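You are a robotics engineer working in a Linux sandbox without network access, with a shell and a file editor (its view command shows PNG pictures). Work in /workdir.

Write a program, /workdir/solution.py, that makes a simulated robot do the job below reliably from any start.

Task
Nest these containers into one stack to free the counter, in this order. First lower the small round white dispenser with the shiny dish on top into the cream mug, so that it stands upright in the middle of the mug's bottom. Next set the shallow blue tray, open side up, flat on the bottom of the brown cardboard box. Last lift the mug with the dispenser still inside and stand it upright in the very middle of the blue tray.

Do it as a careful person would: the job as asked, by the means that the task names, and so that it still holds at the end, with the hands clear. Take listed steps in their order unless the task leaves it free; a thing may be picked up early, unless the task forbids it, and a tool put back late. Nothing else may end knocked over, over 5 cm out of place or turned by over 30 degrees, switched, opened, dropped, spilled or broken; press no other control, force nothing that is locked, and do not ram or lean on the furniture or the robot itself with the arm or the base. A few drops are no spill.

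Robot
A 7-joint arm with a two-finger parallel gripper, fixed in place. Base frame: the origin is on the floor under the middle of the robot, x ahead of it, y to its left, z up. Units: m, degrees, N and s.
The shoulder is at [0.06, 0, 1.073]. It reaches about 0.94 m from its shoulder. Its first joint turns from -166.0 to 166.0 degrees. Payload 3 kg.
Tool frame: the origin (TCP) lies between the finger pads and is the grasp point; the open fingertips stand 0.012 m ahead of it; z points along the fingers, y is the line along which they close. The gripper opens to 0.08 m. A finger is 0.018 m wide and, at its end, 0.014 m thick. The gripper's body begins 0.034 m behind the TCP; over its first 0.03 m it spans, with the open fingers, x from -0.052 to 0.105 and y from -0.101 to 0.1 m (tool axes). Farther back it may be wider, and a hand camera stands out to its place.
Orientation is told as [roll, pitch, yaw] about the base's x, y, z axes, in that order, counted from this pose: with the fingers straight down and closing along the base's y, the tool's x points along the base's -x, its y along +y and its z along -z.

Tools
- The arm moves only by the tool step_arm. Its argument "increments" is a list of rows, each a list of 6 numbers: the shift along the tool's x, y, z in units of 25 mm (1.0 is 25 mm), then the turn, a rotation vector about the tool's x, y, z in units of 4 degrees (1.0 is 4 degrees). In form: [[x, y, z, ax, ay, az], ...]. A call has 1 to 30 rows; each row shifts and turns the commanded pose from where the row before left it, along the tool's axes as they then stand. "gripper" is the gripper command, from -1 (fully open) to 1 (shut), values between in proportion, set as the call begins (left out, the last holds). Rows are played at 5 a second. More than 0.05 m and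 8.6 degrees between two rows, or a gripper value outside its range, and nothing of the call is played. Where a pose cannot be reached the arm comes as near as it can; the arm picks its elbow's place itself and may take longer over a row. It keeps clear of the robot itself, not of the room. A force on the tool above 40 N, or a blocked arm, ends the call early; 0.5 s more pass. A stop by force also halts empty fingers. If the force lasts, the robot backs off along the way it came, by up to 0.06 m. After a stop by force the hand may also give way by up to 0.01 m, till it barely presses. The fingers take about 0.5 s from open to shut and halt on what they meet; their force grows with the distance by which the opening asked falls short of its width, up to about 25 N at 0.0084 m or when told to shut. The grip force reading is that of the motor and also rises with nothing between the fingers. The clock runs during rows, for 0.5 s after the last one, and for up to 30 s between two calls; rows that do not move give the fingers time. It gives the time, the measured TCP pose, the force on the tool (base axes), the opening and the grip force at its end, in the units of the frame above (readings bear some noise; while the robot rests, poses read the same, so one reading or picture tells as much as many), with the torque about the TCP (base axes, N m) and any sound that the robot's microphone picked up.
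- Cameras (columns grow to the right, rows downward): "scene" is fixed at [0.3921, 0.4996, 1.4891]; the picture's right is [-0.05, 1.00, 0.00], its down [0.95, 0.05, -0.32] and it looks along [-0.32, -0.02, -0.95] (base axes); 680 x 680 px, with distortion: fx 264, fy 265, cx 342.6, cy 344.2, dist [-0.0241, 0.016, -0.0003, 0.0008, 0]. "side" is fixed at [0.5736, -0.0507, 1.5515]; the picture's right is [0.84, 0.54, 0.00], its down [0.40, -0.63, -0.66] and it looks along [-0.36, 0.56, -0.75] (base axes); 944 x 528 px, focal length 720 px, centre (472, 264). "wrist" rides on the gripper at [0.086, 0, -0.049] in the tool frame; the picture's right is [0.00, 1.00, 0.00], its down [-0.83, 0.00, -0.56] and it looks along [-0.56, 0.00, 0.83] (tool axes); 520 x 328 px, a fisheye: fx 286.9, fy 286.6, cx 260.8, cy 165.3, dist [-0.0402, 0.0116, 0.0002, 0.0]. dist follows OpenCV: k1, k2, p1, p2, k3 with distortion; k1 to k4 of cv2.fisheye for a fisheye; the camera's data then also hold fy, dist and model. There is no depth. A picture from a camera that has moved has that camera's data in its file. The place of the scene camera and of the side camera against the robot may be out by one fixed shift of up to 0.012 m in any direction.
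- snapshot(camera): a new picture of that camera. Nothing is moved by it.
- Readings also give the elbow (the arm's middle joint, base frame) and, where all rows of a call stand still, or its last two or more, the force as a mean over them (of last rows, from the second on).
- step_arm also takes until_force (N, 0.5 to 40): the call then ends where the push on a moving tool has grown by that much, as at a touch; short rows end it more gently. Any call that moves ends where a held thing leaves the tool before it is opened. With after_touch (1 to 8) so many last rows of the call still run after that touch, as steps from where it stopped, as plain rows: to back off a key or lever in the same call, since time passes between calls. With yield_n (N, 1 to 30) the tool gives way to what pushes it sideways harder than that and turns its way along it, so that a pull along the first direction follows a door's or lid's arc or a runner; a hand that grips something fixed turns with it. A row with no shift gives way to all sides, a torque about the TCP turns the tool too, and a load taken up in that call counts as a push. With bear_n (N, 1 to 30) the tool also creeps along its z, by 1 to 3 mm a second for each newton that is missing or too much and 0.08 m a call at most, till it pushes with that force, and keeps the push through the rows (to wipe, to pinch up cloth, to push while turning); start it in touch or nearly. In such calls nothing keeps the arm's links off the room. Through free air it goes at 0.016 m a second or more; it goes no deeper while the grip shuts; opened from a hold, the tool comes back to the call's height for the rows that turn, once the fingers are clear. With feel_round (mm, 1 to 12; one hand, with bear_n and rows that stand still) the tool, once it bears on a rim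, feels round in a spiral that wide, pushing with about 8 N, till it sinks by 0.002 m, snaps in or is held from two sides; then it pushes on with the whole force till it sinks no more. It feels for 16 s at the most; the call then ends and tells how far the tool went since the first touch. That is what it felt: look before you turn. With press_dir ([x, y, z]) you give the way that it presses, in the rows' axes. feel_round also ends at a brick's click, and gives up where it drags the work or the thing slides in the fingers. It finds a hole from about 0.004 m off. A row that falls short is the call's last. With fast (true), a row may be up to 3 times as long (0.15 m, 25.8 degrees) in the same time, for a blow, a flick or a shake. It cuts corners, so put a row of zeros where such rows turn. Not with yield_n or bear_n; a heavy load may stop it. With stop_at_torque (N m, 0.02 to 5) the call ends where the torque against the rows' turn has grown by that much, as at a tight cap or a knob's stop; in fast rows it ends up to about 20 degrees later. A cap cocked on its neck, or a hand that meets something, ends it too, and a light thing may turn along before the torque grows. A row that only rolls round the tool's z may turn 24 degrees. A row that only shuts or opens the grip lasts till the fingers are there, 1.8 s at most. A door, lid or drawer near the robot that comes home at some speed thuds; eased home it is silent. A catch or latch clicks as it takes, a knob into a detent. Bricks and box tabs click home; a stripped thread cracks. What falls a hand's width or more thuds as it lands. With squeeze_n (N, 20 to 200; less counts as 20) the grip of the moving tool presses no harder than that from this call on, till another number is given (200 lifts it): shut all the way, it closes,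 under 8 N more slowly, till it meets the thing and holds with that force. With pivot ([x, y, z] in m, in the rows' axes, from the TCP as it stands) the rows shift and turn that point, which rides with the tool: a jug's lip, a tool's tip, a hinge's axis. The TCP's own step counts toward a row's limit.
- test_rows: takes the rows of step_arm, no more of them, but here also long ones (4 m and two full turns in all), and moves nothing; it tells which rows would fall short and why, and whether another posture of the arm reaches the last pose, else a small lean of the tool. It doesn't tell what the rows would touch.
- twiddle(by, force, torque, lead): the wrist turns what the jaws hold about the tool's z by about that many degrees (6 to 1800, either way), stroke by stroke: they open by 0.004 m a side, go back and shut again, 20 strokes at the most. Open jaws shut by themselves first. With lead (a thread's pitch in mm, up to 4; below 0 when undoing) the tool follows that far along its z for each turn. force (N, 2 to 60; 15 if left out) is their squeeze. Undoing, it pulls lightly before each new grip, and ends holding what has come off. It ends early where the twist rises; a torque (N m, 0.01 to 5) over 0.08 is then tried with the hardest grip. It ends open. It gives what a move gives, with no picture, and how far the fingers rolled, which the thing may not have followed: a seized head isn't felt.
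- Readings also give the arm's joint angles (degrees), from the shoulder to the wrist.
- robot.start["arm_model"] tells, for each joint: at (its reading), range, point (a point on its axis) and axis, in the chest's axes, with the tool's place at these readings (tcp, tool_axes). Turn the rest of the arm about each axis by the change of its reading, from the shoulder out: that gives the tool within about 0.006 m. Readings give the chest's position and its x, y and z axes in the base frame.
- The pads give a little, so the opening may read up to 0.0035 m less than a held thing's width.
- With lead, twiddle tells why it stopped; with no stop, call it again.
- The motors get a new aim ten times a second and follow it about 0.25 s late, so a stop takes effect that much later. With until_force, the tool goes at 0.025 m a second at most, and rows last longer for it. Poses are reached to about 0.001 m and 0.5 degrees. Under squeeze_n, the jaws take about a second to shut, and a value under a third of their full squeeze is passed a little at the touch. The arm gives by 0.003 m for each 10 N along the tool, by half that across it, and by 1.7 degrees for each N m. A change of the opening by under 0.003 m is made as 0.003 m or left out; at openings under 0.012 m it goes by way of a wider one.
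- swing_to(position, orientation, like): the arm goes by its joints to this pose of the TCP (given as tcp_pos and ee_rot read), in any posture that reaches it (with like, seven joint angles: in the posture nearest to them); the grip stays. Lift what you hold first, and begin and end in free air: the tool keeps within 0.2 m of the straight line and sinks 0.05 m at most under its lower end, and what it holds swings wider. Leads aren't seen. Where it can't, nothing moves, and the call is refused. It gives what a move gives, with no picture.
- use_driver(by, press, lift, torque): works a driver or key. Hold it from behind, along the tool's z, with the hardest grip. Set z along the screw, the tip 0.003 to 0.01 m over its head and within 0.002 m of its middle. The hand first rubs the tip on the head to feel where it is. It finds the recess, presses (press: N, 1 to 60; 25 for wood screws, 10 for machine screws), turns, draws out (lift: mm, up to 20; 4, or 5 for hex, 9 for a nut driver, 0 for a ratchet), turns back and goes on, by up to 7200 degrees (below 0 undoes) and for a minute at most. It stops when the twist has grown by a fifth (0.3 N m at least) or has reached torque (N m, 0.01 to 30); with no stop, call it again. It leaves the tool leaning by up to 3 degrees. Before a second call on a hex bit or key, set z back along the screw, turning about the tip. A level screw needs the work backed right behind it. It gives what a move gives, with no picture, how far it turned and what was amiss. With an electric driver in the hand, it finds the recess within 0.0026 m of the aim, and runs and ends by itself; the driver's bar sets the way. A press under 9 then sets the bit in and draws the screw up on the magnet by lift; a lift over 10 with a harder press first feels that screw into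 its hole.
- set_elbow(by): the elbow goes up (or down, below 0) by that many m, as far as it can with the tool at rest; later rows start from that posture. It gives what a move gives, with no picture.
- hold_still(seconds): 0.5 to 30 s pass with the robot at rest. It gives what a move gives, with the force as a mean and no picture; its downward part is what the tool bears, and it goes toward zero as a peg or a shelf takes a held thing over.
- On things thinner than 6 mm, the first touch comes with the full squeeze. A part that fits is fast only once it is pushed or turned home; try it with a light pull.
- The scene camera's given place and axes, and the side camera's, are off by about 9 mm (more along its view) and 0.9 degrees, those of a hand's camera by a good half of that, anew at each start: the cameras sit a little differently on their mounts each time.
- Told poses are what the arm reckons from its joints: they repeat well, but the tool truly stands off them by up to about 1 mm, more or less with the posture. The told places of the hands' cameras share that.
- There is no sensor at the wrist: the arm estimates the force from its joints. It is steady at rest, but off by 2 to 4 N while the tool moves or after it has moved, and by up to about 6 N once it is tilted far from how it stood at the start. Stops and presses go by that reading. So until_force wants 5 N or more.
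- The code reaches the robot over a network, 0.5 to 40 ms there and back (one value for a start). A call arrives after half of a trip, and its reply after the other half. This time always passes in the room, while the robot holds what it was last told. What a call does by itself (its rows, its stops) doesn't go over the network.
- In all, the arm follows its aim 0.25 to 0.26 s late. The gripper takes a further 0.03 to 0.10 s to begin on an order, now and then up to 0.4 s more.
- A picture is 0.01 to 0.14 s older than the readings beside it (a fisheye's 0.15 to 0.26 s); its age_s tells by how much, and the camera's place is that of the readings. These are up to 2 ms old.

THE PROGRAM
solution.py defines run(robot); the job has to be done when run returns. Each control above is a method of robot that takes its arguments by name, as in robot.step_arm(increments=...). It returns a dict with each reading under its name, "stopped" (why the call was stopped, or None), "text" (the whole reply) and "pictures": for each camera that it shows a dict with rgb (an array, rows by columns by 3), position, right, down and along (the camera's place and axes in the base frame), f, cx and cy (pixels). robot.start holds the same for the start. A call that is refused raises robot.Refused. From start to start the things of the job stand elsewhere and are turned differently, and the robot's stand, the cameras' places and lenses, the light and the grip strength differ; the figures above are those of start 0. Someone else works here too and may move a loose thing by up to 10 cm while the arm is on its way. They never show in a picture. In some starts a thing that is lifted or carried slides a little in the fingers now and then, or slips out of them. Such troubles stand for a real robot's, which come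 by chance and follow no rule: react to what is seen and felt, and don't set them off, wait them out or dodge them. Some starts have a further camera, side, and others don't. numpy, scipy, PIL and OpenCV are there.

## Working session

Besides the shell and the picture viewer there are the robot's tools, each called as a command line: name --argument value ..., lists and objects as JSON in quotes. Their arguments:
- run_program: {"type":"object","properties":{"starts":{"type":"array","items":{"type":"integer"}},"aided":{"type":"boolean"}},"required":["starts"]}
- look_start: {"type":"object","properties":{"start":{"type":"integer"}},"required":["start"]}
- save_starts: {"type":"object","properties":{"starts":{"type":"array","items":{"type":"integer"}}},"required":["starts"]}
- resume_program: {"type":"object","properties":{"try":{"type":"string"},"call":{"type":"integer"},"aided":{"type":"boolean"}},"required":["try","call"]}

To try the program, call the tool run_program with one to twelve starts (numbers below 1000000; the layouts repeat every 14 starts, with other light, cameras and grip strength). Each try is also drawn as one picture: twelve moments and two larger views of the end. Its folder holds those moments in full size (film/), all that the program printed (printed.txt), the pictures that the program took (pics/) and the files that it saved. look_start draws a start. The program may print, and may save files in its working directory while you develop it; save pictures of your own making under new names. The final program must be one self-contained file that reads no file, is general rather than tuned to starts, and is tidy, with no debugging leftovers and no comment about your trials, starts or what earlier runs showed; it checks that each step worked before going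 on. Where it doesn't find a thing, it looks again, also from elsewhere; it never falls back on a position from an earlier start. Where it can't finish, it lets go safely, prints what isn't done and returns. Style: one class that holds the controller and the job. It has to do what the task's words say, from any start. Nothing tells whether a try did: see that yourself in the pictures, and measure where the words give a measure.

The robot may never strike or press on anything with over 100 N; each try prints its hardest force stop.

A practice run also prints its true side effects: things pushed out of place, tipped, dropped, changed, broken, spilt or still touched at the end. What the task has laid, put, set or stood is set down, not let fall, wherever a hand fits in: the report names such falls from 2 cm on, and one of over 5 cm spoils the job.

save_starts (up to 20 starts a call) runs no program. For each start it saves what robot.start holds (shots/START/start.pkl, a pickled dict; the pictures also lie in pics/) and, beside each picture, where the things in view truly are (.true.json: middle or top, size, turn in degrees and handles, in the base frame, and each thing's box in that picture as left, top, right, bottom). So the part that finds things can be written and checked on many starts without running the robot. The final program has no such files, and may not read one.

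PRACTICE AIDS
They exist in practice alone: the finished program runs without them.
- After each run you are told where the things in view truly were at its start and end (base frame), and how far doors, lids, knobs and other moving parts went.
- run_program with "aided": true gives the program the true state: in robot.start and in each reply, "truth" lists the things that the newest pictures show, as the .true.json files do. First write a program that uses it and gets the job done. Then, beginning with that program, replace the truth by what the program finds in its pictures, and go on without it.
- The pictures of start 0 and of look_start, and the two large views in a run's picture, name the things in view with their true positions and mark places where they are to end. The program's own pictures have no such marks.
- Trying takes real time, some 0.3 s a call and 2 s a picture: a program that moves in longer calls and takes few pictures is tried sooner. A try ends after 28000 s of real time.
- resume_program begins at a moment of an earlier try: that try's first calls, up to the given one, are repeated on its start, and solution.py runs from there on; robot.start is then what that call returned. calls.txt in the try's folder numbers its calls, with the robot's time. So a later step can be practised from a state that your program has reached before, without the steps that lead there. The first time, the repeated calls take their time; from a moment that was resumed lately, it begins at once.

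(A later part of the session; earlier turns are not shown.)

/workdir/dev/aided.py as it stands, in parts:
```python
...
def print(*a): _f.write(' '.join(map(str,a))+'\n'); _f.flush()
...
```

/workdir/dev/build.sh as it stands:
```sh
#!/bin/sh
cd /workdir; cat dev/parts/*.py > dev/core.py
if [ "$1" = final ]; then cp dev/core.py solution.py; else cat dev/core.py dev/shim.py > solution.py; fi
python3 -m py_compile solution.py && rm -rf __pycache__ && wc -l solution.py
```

```bash
cd /workdir && python3 dev/sumlog.py 033 | cut -c1-300; for d in runs/033_start*; do echo $d $(grep "^OFFC\|^CAME" $d/log.txt); done; awk '/GRIP mug/{f=1} f' runs/033_start0/log.txt | awk '/PICK mug/{f=1} f' | grep -v "^      d" | cut -c1-170 | head -90
```

```text
0 |D b7 z35 #13nod ok[-2. -0.2 6.5] |T b10 z9 ok[ 1.6 -2.3 2.7] |M b23 z15 CAME z13 FAULT[4. 0.6 2. ] |M b23 z6 CAME z6 ok[3.3 0.4 2. ] ok[ 1. -3.5 6.5] ok[ 3.1 -4.2 2.7] ok[3.1 0.4 2. ]
1 |D b6 z35 ok[-1.5 -0.3 6.5] |T b5 z3 ok[0.3 1.5 2.7] |M b22 z6 z6 ok[0. 0.4 2. ] ok[-1.3 0.8 6.5] ok[0.1 1.1 2.7] ok[-0.1 0.5 2. ]
3 |D b7 z34 ok[0.3 0.3 6.5] |T b7 z4 ok[-0.9 1.1 2.7] |M b24 z6 z6 ok[1.3 0.8 2. ] #37nod ok[ 1. -0.8 6.5] ok[-1.4 0.2 2.7] ok[1.2 0.8 2. ]
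5 |D b5 z34 ok[ 0.6 -0.7 6.5] |T b8 z6 ok[ 0.4 -0.1 2.7] |M b22 z5 CAME z6 FAULT[ 4.7 -0.1 2. ] |M b22 CAME lift! z5 FAULT[ 4.3 -0.3 2. ] |M b22 z6 ok[ 0.9 -0.1 2. ] ok[0.3 0.2 6.5] ok[0.1 0.1 2.7] ok[ 1. -0.1 2. ]
11 |D b7 z35 ok[ 0.4 -0.1 6.5] |T b5 z3 ok[2.2 1.1 2.7] |M b23 z7 z7 ok[0.4 0.5 2. ] ok[0.3 0.1 6.5] ok[3. 1.2 2.7] ok[0.4 0.4 2. ]
12 |D b7 z34 ok[ 0.4 -0.5 6.5] |T b8 z4 ok[1.5 2.4 2.7] |M b24 z5 z8 ok[-0. 0. 2.] ok[0.5 0.2 6.5] ok[1.1 0.5 2.7] ok[0.2 0.3 2. ]
runs/033_start0 CAME True OFFC True [ 2. -2.9 3.5] CAME True
runs/033_start1 OFFC True [4.8 0.3 2.9] OFFC False [0. 0. 2.6]
runs/033_start11 OFFC True [ 1.6 -3.5 4.2] OFFC False [-0.7 -0.4 4.1]
runs/033_start12 OFFC True [-5.4 0.7 3.3] OFFC False [-0.1 -1.9 6.5]
runs/033_start3 OFFC True [-4.6 0.1 3.4] OFFC False [0.9 0.1 3.5]
runs/033_start5 OFFC True [ 4.9 -1. 0.2] CAME True CAME True OFFC False [ 0.7 -1.7 2.3]
PICK mug True
TRUE off [ 1. -2.] dz -6 mugz 0.775 tilt 0 step_arm  tcp [0.4335, 0.3114, 0.8602] [-1.3, 0.3, -4.4]
#28 t170 [433.5 311.4 859.8 -45.9  -0.1  -0.3] w 0.0781
   hold True mug [435.1 309.8 776.1] yaw -90.9 tilt 0.2 m1.00 s0.58 c0.85 [-2.1  0.5 83.7] bite 23.2
LIFT True
TRUE off [ 1. -2.] dz -6 mugz 0.780 tilt 0 step_arm  tcp [0.4336, 0.3112, 0.8655] [-1.1, -1.1, -5.2]
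TRUE off [ 1. -3.] dz -6 mugz 0.780 tilt 0 step_arm  tcp [0.4436, 0.3225, 0.8658] [-0.7, -2.2, -4.8]
LOW True [  0.444   0.321   0.865 -39.458  -0.282  -0.125] went 0.014 left 0.194
TRUE off [ 1. -3.] dz -6 mugz 0.830 tilt 0 step_arm  tcp [0.443, 0.3224, 0.9153] [-0.5, -0.7, -5.8]
TRUE off [ 1. -3.] dz -6 mugz 0.829 tilt 0 step_arm  tcp [0.5694, 0.4696, 0.9149] [-1.7, 0.7, -4.8]
TRUE off [ 1. -2.] dz -6 mugz 0.829 tilt 0 hold_still  tcp [0.5697, 0.4691, 0.9142] [-1.0, -0.1, -4.5]
#29 t178 [569.7 469.1 914.2  43.4   0.   -0.2] w 0.0781
   hold True mug [570.7 470.7 830.3] yaw -1.6 tilt 0.2 m1.00 s0.58 c0.84 [-1.8  0.7 83.9] bite 23.1
   follow tray [571.4 470.  753.2] yaw -1.6 tilt 0.0 m1.00 s0.61 c1.00
TRUE off [ 1. -3.] dz -6 mugz 0.828 tilt 0 step_arm  tcp [0.5704, 0.4693, 0.9132] [-1.1, -0.7, -3.5]
TRUE off [ 1. -3.] dz -6 mugz 0.779 tilt 0 step_arm  tcp [0.5701, 0.4697, 0.8644] [0.2, -0.1, -4.6]
#30 t183 [570.2 469.6 864.   43.4  -0.3  -0.5] w 0.0781
   hold True mug [572.  471.1 780.4] yaw -1.6 tilt 0.3 m1.00 s0.58 c0.70 [-1.9  0.6 83.6] bite 23.4
   follow tray [571.5 470.4 753.2] yaw -1.7 tilt 0.0 m1.00 s0.63 c1.00
TRUE off [ 1. -3.] dz -6 mugz 0.777 tilt 0 step_arm  tcp [0.575, 0.4682, 0.8625] [-1.0, -0.4, -4.3]
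TRUE off [ 1. -3.] dz -6 mugz 0.778 tilt 0 hold_still  tcp [0.5749, 0.4684, 0.8627] [-0.8, -0.5, -4.4]
#31 t185 [574.9 468.4 862.7  46.7  -0.2  -0.5] w 0.0781
   hold True mug [576.  469.7 779.1] yaw 1.7 tilt 0.2 m1.00 s0.58 c0.68 [-1.4  0.8 83.6] bite 23.4
   follow tray [571.5 470.6 753.2] yaw -1.7 tilt 0.0 m1.00 s0.63 c1.00
TRUE off [ 1. -2.] dz -6 mugz 0.777 tilt 1 step_arm  tcp [0.5746, 0.4692, 0.8625] [-0.8, -1.0, -4.1]
TRUE off [ 1. -2.] dz -6 mugz 0.775 tilt 1 step_arm  tcp [0.5748, 0.4692, 0.8606] [-0.5, -0.3, -3.6]
TRUE off [ 1. -2.] dz -6 mugz 0.773 tilt 1 step_arm  tcp [0.575, 0.4692, 0.8589] [0.2, -0.4, -3.2]
TRUE off [ 1. -2.] dz -6 mugz 0.771 tilt 1 step_arm  tcp [0.5748, 0.4693, 0.8566] [0.1, -0.6, -3.9]
TRUE off [ 1. -2.] dz -6 mugz 0.769 tilt 1 step_arm  tcp [0.5739, 0.4692, 0.8547] [0.2, -0.8, -3.5]
TRUE off [ 1. -2.] dz -6 mugz 0.766 tilt 1 step_arm  tcp [0.5743, 0.4694, 0.8521] [0.7, 0.1, -4.0]
TRUE off [ 1. -2.] dz -6 mugz 0.765 tilt 1 step_arm  tcp [0.5743, 0.4694, 0.8508] [1.1, 0.4, -3.4]
TRUE off [ 1. -2.] dz -5 mugz 0.763 tilt 1 step_arm  tcp [0.5745, 0.4696, 0.8491] [0.3, -0.4, -2.8]
TRUE off [ 1. -3.] dz -6 mugz 0.763 tilt 1 step_arm  tcp [0.5745, 0.4699, 0.8488] [-0.1, -1.0, 1.9]
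   lowered False [0.5746 0.4692 0.835 ] [0.5752, 0.4686, 0.8486] [0.2, -0.1, -4.1] foot [0.5755 0.4699 0.765 ]
#32 t194 [575.4 468.8 849.   46.7   0.2  -0.2] w 0.0781
   hold True mug [575.7 470.2 765. ] yaw 1.7 tilt 0.4 m1.00 s0.55 c0.60 [-1.6  1.  84. ] bite 23.0
TRUE off [ 1. -3.] dz -6 mugz 0.777 tilt 1 step_arm  tcp [0.5751, 0.4686, 0.8629] [-0.6, -0.3, -4.1]
#33 t196 [574.9 468.7 862.7  46.7   0.2  -0.2] w 0.0781
CAME True
TRUE off [ 1. -3.] dz -6 mugz 0.775 tilt 1 step_arm  tcp [0.5749, 0.4687, 0.8607] [-0.8, 0.4, -4.3]
TRUE off [ 1. -3.] dz -6 mugz 0.773 tilt 1 step_arm  tcp [0.5741, 0.4672, 0.8587] [-1.1, 1.1, -5.1]
TRUE off [ 1. -3.] dz -5 mugz 0.770 tilt 1 step_arm  tcp [0.5744, 0.4674, 0.856] [-0.5, 0.8, -4.8]
TRUE off [ 1. -3.] dz -6 mugz 0.769 tilt 1 step_arm  tcp [0.5752, 0.4678, 0.8545] [-0.4, -0.3, -5.4]
TRUE off [ 1. -3.] dz -6 mugz 0.767 tilt 1 step_arm  tcp [0.5742, 0.4677, 0.8529] [-0.2, 0.4, -5.3]
TRUE off [ 1. -3.] dz -5 mugz 0.764 tilt 1 step_arm  tcp [0.574, 0.4676, 0.8498] [-0.4, -0.6, -5.4]
TRUE off [ 1. -3.] dz -6 mugz 0.763 tilt 1 step_arm  tcp [0.5752, 0.4677, 0.8484] [-0.5, 0.4, -4.9]
TRUE off [ 1. -3.] dz -6 mugz 0.763 tilt 0 step_arm  tcp [0.5745, 0.4679, 0.8482] [0.7, 0.1, -2.4]
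TRUE off [ 1. -3.] dz -6 mugz 0.762 tilt 1 step_arm  tcp [0.5748, 0.468, 0.8477] [-0.4, -0.8, 2.6]
TRUE off [ 1. -3.] dz -6 mugz 0.761 tilt 1 step_arm  tcp [0.5745, 0.4676, 0.8473] [0.2, -0.1, -4.9]
   lowered False [0.5745 0.4675 0.841 ] [0.5745, 0.4676, 0.8473] [0.2, -0.1, -4.9] foot [0.5747 0.4691 0.7633]
SET True
TRUE off [ 2. -3.] dz -6 mugz 0.755 tilt 0 step_arm -1.0 tcp [0.5743, 0.4677, 0.8482] [0.5, 0.1, -1.0]
#34 t210 [554.9 453.4 950.   42.3  10.    0.1] w 0.0801
   follow box [569.7 471.8 750.5] yaw 0.0 tilt 0.0 m1.00 s0.94 c0.99
   follow tray [571.  468.  753.2] yaw -1.7 tilt 0.0 m1.00 s0.62 c0.90
   follow mug [575.  468.5 755.2] yaw 1.6 tilt 0.0 m1.00 s0.97 c0.82
   handle True -4.2
FAULT mug the mug is not in the middle of the tray off [4.  0.6 2. ] mug [574.8 467.8 756. ] yaw -4.2 tilt 0.3 m1.00 s0.96 c0.81
GRIP mug [0.    0.    0.095] 0.022 45 0 0 [ 0.575   0.4685  0.8402 40.8487  0.      0.    ]
#35 t213 [552.7 450.8 902.1  40.5   0.1   0. ] w 0.0801
   follow mug [575.4 468.6 755.2] yaw -4.2 tilt 0.0 m0.95 s0.96 c0.76
#36 t216 [552.4 449.2 869.6  41.    0.1   0. ] w 0.0801
   follow mug [575.4 468.6 755.2] yaw -4.2 tilt 0.0 m0.98 s0.68 c0.66
   straddled True [0.5527 0.449  0.8402] [0.5527, 0.4489, 0.8396] [-0.2, -0.4, 0.7] foot None
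#37 t229 [552.7 449.  839.6  40.5   0.1   0. ] w 0.0801
   follow mug [575.2 468.3 755.2] yaw -4.2 tilt 0.0 m1.00 s0.34 c0.53
#38 t232 [574.6 467.9 840.4  41.    0.1   0. ] w 0.0801
   follow mug [575.8 469.2 755.2] yaw -4.2 tilt 0.0 m0.91 s0.56 c0.71
TRUE off [ 1. -3.] dz -6 mugz 0.755 tilt 0 step_arm 1.0 tcp [0.5746, 0.468, 0.8404] [-0.1, -0.7, -0.9]
PICK mug True
TRUE off [ 2. -3.] dz -6 mugz 0.780 tilt 0 step_arm  tcp [0.5747, 0.4679, 0.8651] [0.3, -0.5, -5.3]
TRUE off [ 1. -3.] dz -6 mugz 0.780 tilt 0 hold_still  tcp [0.5748, 0.4679, 0.8649] [0.2, -0.7, -5.3]
#39 t236 [574.8 467.9 864.9  41.    0.1   0. ] w 0.0792
   hold True mug [575.6 468.3 780.8] yaw -4.0 tilt 0.1 m0.99 s0.59 c0.67 [-1.  -0.2 84.1] bite 22.9
LIFT True
LOW True [ 0.575  0.466  0.864 41.197 -0.1    0.   ] went 0.000 left 0.005
TRUE off [ 2. -3.] dz -6 mugz 0.828 tilt 0 step_arm  tcp [0.5745, 0.4674, 0.9136] [-0.5, -0.3, -6.3]
TRUE off [ 1. -3.] dz -5 mugz 0.829 tilt 0 step_arm  tcp [0.57, 0.4689, 0.9143] [0.2, 0.2, -3.9]
TRUE off [ 2. -4.] dz -6 mugz 0.828 tilt 0 hold_still  tcp [0.5697, 0.4688, 0.9139] [-0.2, -0.1, -3.5]
#40 t240 [569.7 468.8 913.9  42.9   0.2   0.1] w 0.0792
   hold True mug [570.5 469.5 829.7] yaw -2.1 tilt 0.2 m0.98 s0.59 c0.84 [-1.3 -0.2 84.2] bite 22.8
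   follow tray [571.9 468.2 753.2] yaw -1.6 tilt 0.0 m1.00 s0.60 c1.00
TRUE off [ 2. -3.] dz -6 mugz 0.827 tilt 0 step_arm  tcp [0.5714, 0.4677, 0.9127] [-0.2, 0.1, -3.8]
TRUE off [ 1. -3.] dz -6 mugz 0.778 tilt 0 step_arm  tcp [0.571, 0.4675, 0.8641] [0.6, 0.4, -4.1]
#41 t244 [571.  467.5 863.7  43.4   0.2   0.1] w 0.0792
   hold True mug [571.7 468.1 779.7] yaw -1.6 tilt 0.2 m0.99 s0.59 c0.68 [-1.2 -0.1 84. ] bite 23.0
   follow tray [572.  468.6 753.2] yaw -1.6 tilt 0.0 m1.00 s0.61 c1.00
TRUE off [ 2. -2.] dz -6 mugz 0.778 tilt 0 step_arm  tcp [0.5763, 0.4671, 0.8634] [-1.5, -0.1, -4.0]
TRUE off [ 2. -3.] dz -6 mugz 0.778 tilt 0 hold_still  tcp [0.5762, 0.4673, 0.8632] [-1.3, -0.1, -4.0]
#42 t246 [576.2 467.3 863.2  47.1  -0.2   0.1] w 0.0792
```

```bash
cd /workdir && sh dev/build.sh final && cp solution.py dev/final_b.py && sha256sum solution.py && awk 'length>120' solution.py; grep -c "shim\|_wrap\|pickle\|truth" solution.py; diff dev/final_a.py solution.py
```

```text
1096 solution.py
6a2a81d57e4919336659be34d5624c84c826f51295160d3ee35ab3bcc385a72c  solution.py
0
146a147
> TURNING_STRETCH = 0.66
148a150
> LOW_CARRY = 0.032
393c395
<             way[1:1] = [self.drawn_in(start, 0.66), self.drawn_in(end, 0.66)]
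---
>             way[1:1] = [self.drawn_in(pose, TURNING_STRETCH) for pose in (start, end)]
810a813,817
>     def load_gap(self, pose, held, things):
>         """The least distance from a held thing, with the tool at a pose, to the tops of things."""
>         tool = attitude(*pose[3:])
>         return self.gap(held.model.blocks, pose[:3] + tool @ held.foot, tool @ held.axes, things)
> 
827,829c834
<             tool = attitude(*pose[3:])
<             room = self.gap(held.model.blocks, pose[:3] + tool @ held.foot, tool @ held.axes,
<                             [other for other in others if other.kind != 'tray'])
---
>             room = self.load_gap(pose, held, [other for other in others if other.kind != 'tray'])
920a926,935
>     def carry_low(self, goal):
>         """Carry a thing that could topple toward a pose close over the counter, as far as the way is free."""
>         others = self.bystanders(self.held.kind)
>         start = raised(self.aim, max(0.0, self.counter + LOW_CARRY - self.in_hand().foot[2]))
>         way = np.linspace(start, raised(goal, start[2] - goal[2]), 30)
>         free = [min(self.load_gap(pose, self.held, others), self.hand_gap(pose, 0.08, others)) > 0.025
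>                 and self.stretch(pose) < TURNING_STRETCH for pose in way]
>         reached = np.cumprod(free).sum()
>         return reached < 3 or self.move(start) and self.move(way[reached - 1])
> 
956a972,977
>     def off_centre(self):
>         """Whether the held mug is seen to be off the middle of the tray, which it may have nudged aside."""
>         view = self.shoot()
>         tray = self.check_hold(view) and self.follow(view, 'tray')
>         return tray and span(tray.foot - self.in_hand().foot) > 0.0025
> 
958c979
<         """Lower the mug into the tray; where it catches, lift it and try again at another twist."""
---
>         """Lower the mug into the tray; where it catches or misses the middle, try again at another twist."""
966c987
<             if self.lower_in():
---
>             if self.lower_in() and not self.off_centre():
984a1006,1007
>         if self.held.kind in ROUND and not self.carry_low(pose):
>             return False
1022c1045
<         if span(self.things[kind].foot - holder.foot) > {'dispenser': 0.01, 'tray': 0.04, 'mug': 0.005}[kind]:
---
>         if span(self.things[kind].foot - holder.foot) > {'dispenser': 0.01, 'tray': 0.04, 'mug': 0.004}[kind]:
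```

run_program --starts '[234,235,236,237,238,239,240,241,242,243,244,245]'

```text
start 234: the program ran to its end; ended at 215 s after 206 calls; force stops 0; side effects: none; picture: runs/034_start234/film.png
truly, at the start (base frame, m): alcohol dispenser middle [0.361, 0.512, 0.784], turned -60.0 degrees; mug middle [0.362, 0.388, 0.797], turned -132.0 degrees; parts tray middle [0.376, 0.831, 0.76], turned -22.0 degrees; box for repaired phones top [0.548, 0.51, 0.752], turned 0.0 degrees; box for repaired phones middle [0.548, 0.51, 0.78], turned 0.0 degrees; notebook middle [0.618, 0.32, 0.756], turned 85.0 degrees
truly, at the end (base frame, m): alcohol dispenser middle [0.548, 0.511, 0.796], turned -116.0 degrees; mug middle [0.531, 0.511, 0.802], turned -175.0 degrees; parts tray middle [0.549, 0.512, 0.762], turned 0.0 degrees; box for repaired phones top [0.548, 0.51, 0.752], turned 0.0 degrees; box for repaired phones middle [0.548, 0.51, 0.78], turned 0.0 degrees; pliers middle [0.607, 0.672, 0.758], turned -15.0 degrees; notebook middle [0.618, 0.32, 0.756], turned 85.0 degrees; insulating tape middle [0.488, 0.81, 0.759], turned 0.0 degrees
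Done: the dispenser stands in the mug, the mug in the tray and the tray in the box.

start 235: the program ran to its end; ended at 233 s after 236 calls; force stops 0; side effects: none; picture: runs/034_start235/film.png
truly, at the start (base frame, m): alcohol dispenser middle [0.601, 0.003, 0.784], turned 119.0 degrees; mug middle [0.51, -0.074, 0.797], turned -56.0 degrees; parts tray middle [0.835, 0.344, 0.759], turned -113.0 degrees; box for repaired phones top [0.79, -0.016, 0.752], turned -45.0 degrees
truly, at the end (base frame, m): alcohol dispenser middle [0.791, -0.013, 0.796], turned 112.0 degrees; mug middle [0.803, -0.028, 0.802], turned -50.0 degrees; parts tray middle [0.791, -0.014, 0.762], turned 136.0 degrees; box for repaired phones top [0.79, -0.016, 0.752], turned -45.0 degrees; box for repaired phones middle [0.79, -0.016, 0.78], turned -45.0 degrees; pliers middle [0.946, 0.057, 0.758], turned -60.0 degrees; notebook middle [0.705, -0.2, 0.756], turned 40.0 degrees; cotton bud pot middle [1.096, 0.064, 0.797], turned -45.0 degrees; insulating tape middle [0.96, 0.238, 0.759], turned -45.0 degrees
Done: the dispenser stands in the mug, the mug in the tray and the tray in the box.

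start 236: the program ran to its end; ended at 290 s after 288 calls; force stops 0; side effects: none; picture: runs/034_start236/film.png
truly, at the start (base frame, m): alcohol dispenser middle [0.447, 0.439, 0.784], turned -11.0 degrees; mug middle [0.388, 0.302, 0.797], turned -63.0 degrees; parts tray middle [0.42, 0.556, 0.759], turned -7.0 degrees; box for repaired phones top [0.656, 0.56, 0.752], turned 0.0 degrees
truly, at the end (base frame, m): alcohol dispenser middle [0.657, 0.562, 0.796], turned 55.0 degrees; mug middle [0.675, 0.564, 0.802], turned 2.0 degrees; parts tray middle [0.657, 0.563, 0.762], turned 0.0 degrees; box for repaired phones top [0.656, 0.56, 0.752], turned 0.0 degrees; box for repaired phones middle [0.656, 0.56, 0.78], turned 0.0 degrees; notebook middle [0.726, 0.37, 0.756], turned 85.0 degrees; pliers middle [0.715, 0.722, 0.758], turned -15.0 degrees; insulating tape middle [0.596, 0.86, 0.759], turned 0.0 degrees
truly, parts that move: orange cupboard door turns from 0 (shut) to 100 (open) degrees: 0 at the start, 0 to 0 on the way, 0 at the end
Done: the dispenser stands in the mug, the mug in the tray and the tray in the box.

start 237: the program ran to its end; ended at 204 s after 200 calls; force stops 0; side effects: none; picture: runs/034_start237/film.png
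truly, at the start (base frame, m): alcohol dispenser middle [0.623, 0.101, 0.784], turned 44.0 degrees; mug middle [0.403, -0.063, 0.797], turned 154.0 degrees; parts tray middle [0.749, 0.285, 0.76], turned -162.0 degrees; box for repaired phones top [0.736, -0.015, 0.752], turned -45.0 degrees; notebook middle [0.651, -0.199, 0.756], turned 40.0 degrees
truly, at the end (base frame, m): alcohol dispenser middle [0.736, -0.014, 0.796], turned 17.0 degrees; mug middle [0.723, -0.003, 0.802], turned 138.0 degrees; parts tray middle [0.736, -0.016, 0.762], turned 134.0 degrees; box for repaired phones top [0.736, -0.015, 0.752], turned -45.0 degrees; box for repaired phones middle [0.736, -0.015, 0.78], turned -45.0 degrees; pliers middle [0.893, 0.058, 0.758], turned -60.0 degrees; notebook middle [0.651, -0.199, 0.756], turned 40.0 degrees; insulating tape middle [0.906, 0.24, 0.759], turned -45.0 degrees; cotton bud pot middle [1.096, 0.064, 0.797], turned -45.0 degrees
Done: the dispenser stands in the mug, the mug in the tray and the tray in the box.

start 238: the program ran to its end; ended at 209 s after 204 calls; force stops 0; side effects: none; picture: runs/034_start238/film.png
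truly, at the start (base frame, m): alcohol dispenser middle [0.305, 0.304, 0.785], turned 116.0 degrees; mug middle [0.434, 0.294, 0.797], turned -91.0 degrees; parts tray middle [0.416, 0.719, 0.759], turned -91.0 degrees; box for repaired phones top [0.57, 0.472, 0.752], turned 0.0 degrees; notebook middle [0.64, 0.282, 0.756], turned 85.0 degrees
truly, at the end (base frame, m): alcohol dispenser middle [0.571, 0.473, 0.796], turned -151.0 degrees; mug middle [0.588, 0.475, 0.802], turned 3.0 degrees; parts tray middle [0.57, 0.474, 0.762], turned 180.0 degrees; box for repaired phones top [0.57, 0.472, 0.752], turned 0.0 degrees; box for repaired phones middle [0.57, 0.472, 0.78], turned 0.0 degrees; pliers middle [0.629, 0.634, 0.758], turned -15.0 degrees; notebook middle [0.64, 0.282, 0.756], turned 85.0 degrees; insulating tape middle [0.51, 0.772, 0.759], turned 0.0 degrees
Done: the dispenser stands in the mug, the mug in the tray and the tray in the box.

start 239: the program ran to its end; ended at 206 s after 203 calls; force stops 0; side effects: none; picture: runs/034_start239/film.png
truly, at the start (base frame, m): alcohol dispenser middle [0.379, 0.504, 0.784], turned -64.0 degrees; mug middle [0.347, 0.289, 0.797], turned 30.0 degrees; parts tray middle [0.326, 0.789, 0.76], turned -56.0 degrees; box for repaired phones top [0.57, 0.475, 0.752], turned 0.0 degrees
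truly, at the end (base frame, m): alcohol dispenser middle [0.569, 0.476, 0.796], turned -103.0 degrees; mug middle [0.588, 0.478, 0.802], turned 6.0 degrees; parts tray middle [0.57, 0.476, 0.762], turned -178.0 degrees; box for repaired phones top [0.57, 0.475, 0.752], turned 0.0 degrees; box for repaired phones middle [0.57, 0.475, 0.78], turned 0.0 degrees; pliers middle [0.629, 0.637, 0.758], turned -15.0 degrees; notebook middle [0.64, 0.285, 0.756], turned 85.0 degrees; insulating tape middle [0.51, 0.775, 0.759], turned 0.0 degrees
Done: the dispenser stands in the mug, the mug in the tray and the tray in the box.

start 240: the program ran to its end; ended at 295 s after 287 calls; force stops 0; side effects: none; picture: runs/034_start240/film.png
truly, at the start (base frame, m): alcohol dispenser middle [0.373, 0.465, 0.784], turned -70.0 degrees; mug middle [0.386, 0.25, 0.797], turned 5.0 degrees; parts tray middle [0.455, 0.746, 0.759], turned -93.0 degrees; box for repaired phones top [0.568, 0.56, 0.752], turned 0.0 degrees
truly, at the end (base frame, m): alcohol dispenser middle [0.568, 0.561, 0.796], turned -82.0 degrees; mug middle [0.586, 0.563, 0.802], turned 6.0 degrees; parts tray middle [0.568, 0.561, 0.762], turned 0.0 degrees; box for repaired phones top [0.568, 0.56, 0.752], turned 0.0 degrees; box for repaired phones middle [0.568, 0.56, 0.78], turned 0.0 degrees; notebook middle [0.638, 0.37, 0.756], turned 85.0 degrees; pliers middle [0.627, 0.722, 0.758], turned -15.0 degrees; insulating tape middle [0.508, 0.86, 0.759], turned 0.0 degrees
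truly, parts that move: orange cupboard door turns from 0 (shut) to 100 (open) degrees: 0 at the start, 0 to 0 on the way, 0 at the end
Done: the dispenser stands in the mug, the mug in the tray and the tray in the box.

start 241: the program ran to its end; ended at 367 s after 354 calls; force stops 0; side effects: none; picture: runs/034_start241/film.png
truly, at the start (base frame, m): alcohol dispenser middle [0.409, 0.553, 0.784], turned 20.0 degrees; mug middle [0.476, 0.33, 0.797], turned -101.0 degrees; parts tray middle [0.364, 0.67, 0.759], turned 114.0 degrees; box for repaired phones top [0.611, 0.51, 0.752], turned 0.0 degrees
truly, at the end (base frame, m): alcohol dispenser middle [0.614, 0.51, 0.796], turned -64.0 degrees; mug middle [0.594, 0.508, 0.802], turned -177.0 degrees; parts tray middle [0.611, 0.509, 0.762], turned 0.0 degrees; box for repaired phones top [0.611, 0.51, 0.752], turned 0.0 degrees; box for repaired phones middle [0.611, 0.51, 0.78], turned 0.0 degrees; notebook middle [0.681, 0.32, 0.756], turned 85.0 degrees; pliers middle [0.67, 0.672, 0.758], turned -15.0 degrees; insulating tape middle [0.551, 0.81, 0.759], turned 0.0 degrees; cotton bud pot middle [0.73, 0.82, 0.797], turned 0.0 degrees
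Done: the dispenser stands in the mug, the mug in the tray and the tray in the box.

start 242: the program ran to its end; ended at 300 s after 285 calls; force stops 0; side effects: none; picture: runs/034_start242/film.png
truly, at the start (base frame, m): alcohol dispenser middle [0.308, 0.507, 0.785], turned -93.0 degrees; mug middle [0.343, 0.275, 0.797], turned 20.0 degrees; parts tray middle [0.388, 0.742, 0.759], turned 140.0 degrees; box for repaired phones top [0.604, 0.51, 0.752], turned 0.0 degrees
truly, at the end (base frame, m): alcohol dispenser middle [0.602, 0.514, 0.796], turned -117.0 degrees; mug middle [0.621, 0.513, 0.802], turned 5.0 degrees; parts tray middle [0.603, 0.511, 0.762], turned 180.0 degrees; box for repaired phones top [0.604, 0.51, 0.752], turned 0.0 degrees; box for repaired phones middle [0.604, 0.51, 0.78], turned 0.0 degrees; pliers middle [0.663, 0.672, 0.758], turned -15.0 degrees; notebook middle [0.674, 0.32, 0.756], turned 85.0 degrees; insulating tape middle [0.544, 0.81, 0.759], turned 0.0 degrees; cotton bud pot middle [0.73, 0.82, 0.797], turned 0.0 degrees
Done: the dispenser stands in the mug, the mug in the tray and the tray in the box.

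start 243: the program ran to its end; ended at 209 s after 202 calls; force stops 0; side effects: none; picture: runs/034_start243/film.png
truly, at the start (base frame, m): alcohol dispenser middle [0.325, 0.396, 0.784], turned 136.0 degrees; mug middle [0.388, 0.234, 0.797], turned 90.0 degrees; parts tray middle [0.308, 0.632, 0.76], turned 84.0 degrees; box for repaired phones top [0.534, 0.51, 0.752], turned 0.0 degrees
truly, at the end (base frame, m): alcohol dispenser middle [0.535, 0.509, 0.796], turned -131.0 degrees; mug middle [0.516, 0.508, 0.802], turned -176.0 degrees; parts tray middle [0.534, 0.51, 0.762], turned -1.0 degrees; box for repaired phones top [0.534, 0.51, 0.752], turned 0.0 degrees; box for repaired phones middle [0.534, 0.51, 0.78], turned 0.0 degrees; pliers middle [0.593, 0.672, 0.758], turned -15.0 degrees; notebook middle [0.604, 0.32, 0.756], turned 85.0 degrees; insulating tape middle [0.474, 0.81, 0.759], turned 0.0 degrees
truly, parts that move: orange cupboard door turns from 0 (shut) to 100 (open) degrees: 0 at the start, 0 to 0 on the way, 0 at the end
Done: the dispenser stands in the mug, the mug in the tray and the tray in the box.

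start 244: the program ran to its end; ended at 220 s after 220 calls; force stops 0; side effects: none; picture: runs/034_start244/film.png
truly, at the start (base frame, m): alcohol dispenser middle [0.327, 0.416, 0.784], turned 108.0 degrees; mug middle [0.321, 0.318, 0.797], turned -180.0 degrees; parts tray middle [0.309, 0.602, 0.76], turned 71.0 degrees; box for repaired phones top [0.57, 0.5, 0.752], turned 0.0 degrees
truly, at the end (base frame, m): alcohol dispenser middle [0.572, 0.499, 0.796], turned 96.0 degrees; mug middle [0.553, 0.498, 0.802], turned -176.0 degrees; parts tray middle [0.571, 0.499, 0.762], turned -1.0 degrees; box for repaired phones top [0.57, 0.5, 0.752], turned 0.0 degrees; box for repaired phones middle [0.57, 0.5, 0.78], turned 0.0 degrees; pliers middle [0.629, 0.662, 0.758], turned -15.0 degrees; notebook middle [0.64, 0.31, 0.756], turned 85.0 degrees; insulating tape middle [0.51, 0.8, 0.759], turned 0.0 degrees
truly, parts that move: orange cupboard door turns from 0 (shut) to 100 (open) degrees: 0 at the start, 0 to 0 on the way, 0 at the end
Done: the dispenser stands in the mug, the mug in the tray and the tray in the box.

start 245: the program ran to its end; ended at 203 s after 202 calls; force stops 0; side effects: none; picture: runs/034_start245/film.png
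truly, at the start (base frame, m): alcohol dispenser middle [0.392, 0.347, 0.784], turned -131.0 degrees; mug middle [0.386, 0.222, 0.797], turned -30.0 degrees; parts tray middle [0.314, 0.6, 0.76], turned 74.0 degrees; box for repaired phones top [0.521, 0.529, 0.752], turned -179.0 degrees; notebook middle [0.6, 0.32, 0.756], turned 85.0 degrees; box for repaired phones middle [0.521, 0.529, 0.78], turned -179.0 degrees
truly, at the end (base frame, m): alcohol dispenser middle [0.523, 0.529, 0.796], turned -96.0 degrees; mug middle [0.54, 0.53, 0.802], turned 5.0 degrees; parts tray middle [0.521, 0.529, 0.762], turned 1.0 degrees; box for repaired phones top [0.521, 0.529, 0.752], turned -179.0 degrees; box for repaired phones middle [0.521, 0.529, 0.78], turned -179.0 degrees; pliers middle [0.589, 0.672, 0.758], turned -15.0 degrees; notebook middle [0.6, 0.32, 0.756], turned 85.0 degrees; insulating tape middle [0.47, 0.81, 0.759], turned 0.0 degrees; cotton bud pot middle [0.73, 0.82, 0.797], turned 0.0 degrees
truly, parts that move: orange cupboard door turns from 0 (shut) to 100 (open) degrees: 0 at the start, 0 to 0 on the way, 0 at the end
Done: the dispenser stands in the mug, the mug in the tray and the tray in the box.
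```

```bash
cd /workdir && python3 - <<'E'
import cv2,numpy as np,glob,json
for s in (236,240,241,242):
    fs=sorted(glob.glob(f'runs/034_start{s}/pics/*_wrist.png'))[5:]
    ims=[]
    for f in fs:
        i=cv2.resize(cv2.imread(f),(195,123),interpolation=cv2.INTER_AREA); i=np.clip(i*1.3,0,255).astype(np.uint8)
        cv2.putText(i,f.split('/')[-1][:3],(2,12),0,0.45,(0,255,255),1); ims.append(i)
    while len(ims)%8: ims.append(np.zeros_like(ims[0]))
    cv2.imwrite(f'dev/sheet{s}.png',np.vstack([np.hstack(ims[k:k+8]) for k in range(0,len(ims),8)]))
E={234:((.548,.511),(.531,.511,-175),(.549,.512)),235:((.791,-.013),(.803,-.028,-50),(.791,-.014)),236:((.657,.562),(.675,.564,2),(.657,.563)),
237:((.736,-.014),(.723,-.003,138),(.736,-.016)),238:((.571,.473),(.588,.475,3),(.57,.474)),239:((.569,.476),(.588,.478,6),(.57,.476)),
240:((.568,.561),(.586,.563,6),(.568,.561)),241:((.614,.51),(.594,.508,-177),(.611,.509)),242:((.602,.514),(.621,.513,5),(.603,.511)),
243:((.535,.509),(.516,.508,-176),(.534,.51)),244:((.572,.499),(.553,.498,-176),(.571,.499)),245:((.523,.529),(.54,.53,5),(.521,.529))}
for s,(d,m,t) in E.items():
    a=np.array(m[:2])-0.018*np.array([np.cos(np.radians(m[2])),np.sin(np.radians(m[2]))])
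    print(s,'disp-mug %.1f mug-tray %.1f'%(1e3*np.linalg.norm(a-d),1e3*np.linalg.norm(a-t)))
E
```

```text
234 disp-mug 1.8 mug-tray 0.6
235 disp-mug 1.3 mug-tray 0.5
236 disp-mug 1.4 mug-tray 0.4
237 disp-mug 1.1 mug-tray 1.0
238 disp-mug 1.4 mug-tray 0.1
239 disp-mug 1.1 mug-tray 0.2
240 disp-mug 0.2 mug-tray 0.2
241 disp-mug 2.3 mug-tray 1.0
242 disp-mug 2.8 mug-tray 0.4
243 disp-mug 1.1 mug-tray 0.7
244 disp-mug 1.1 mug-tray 0.3
245 disp-mug 1.1 mug-tray 1.2
```

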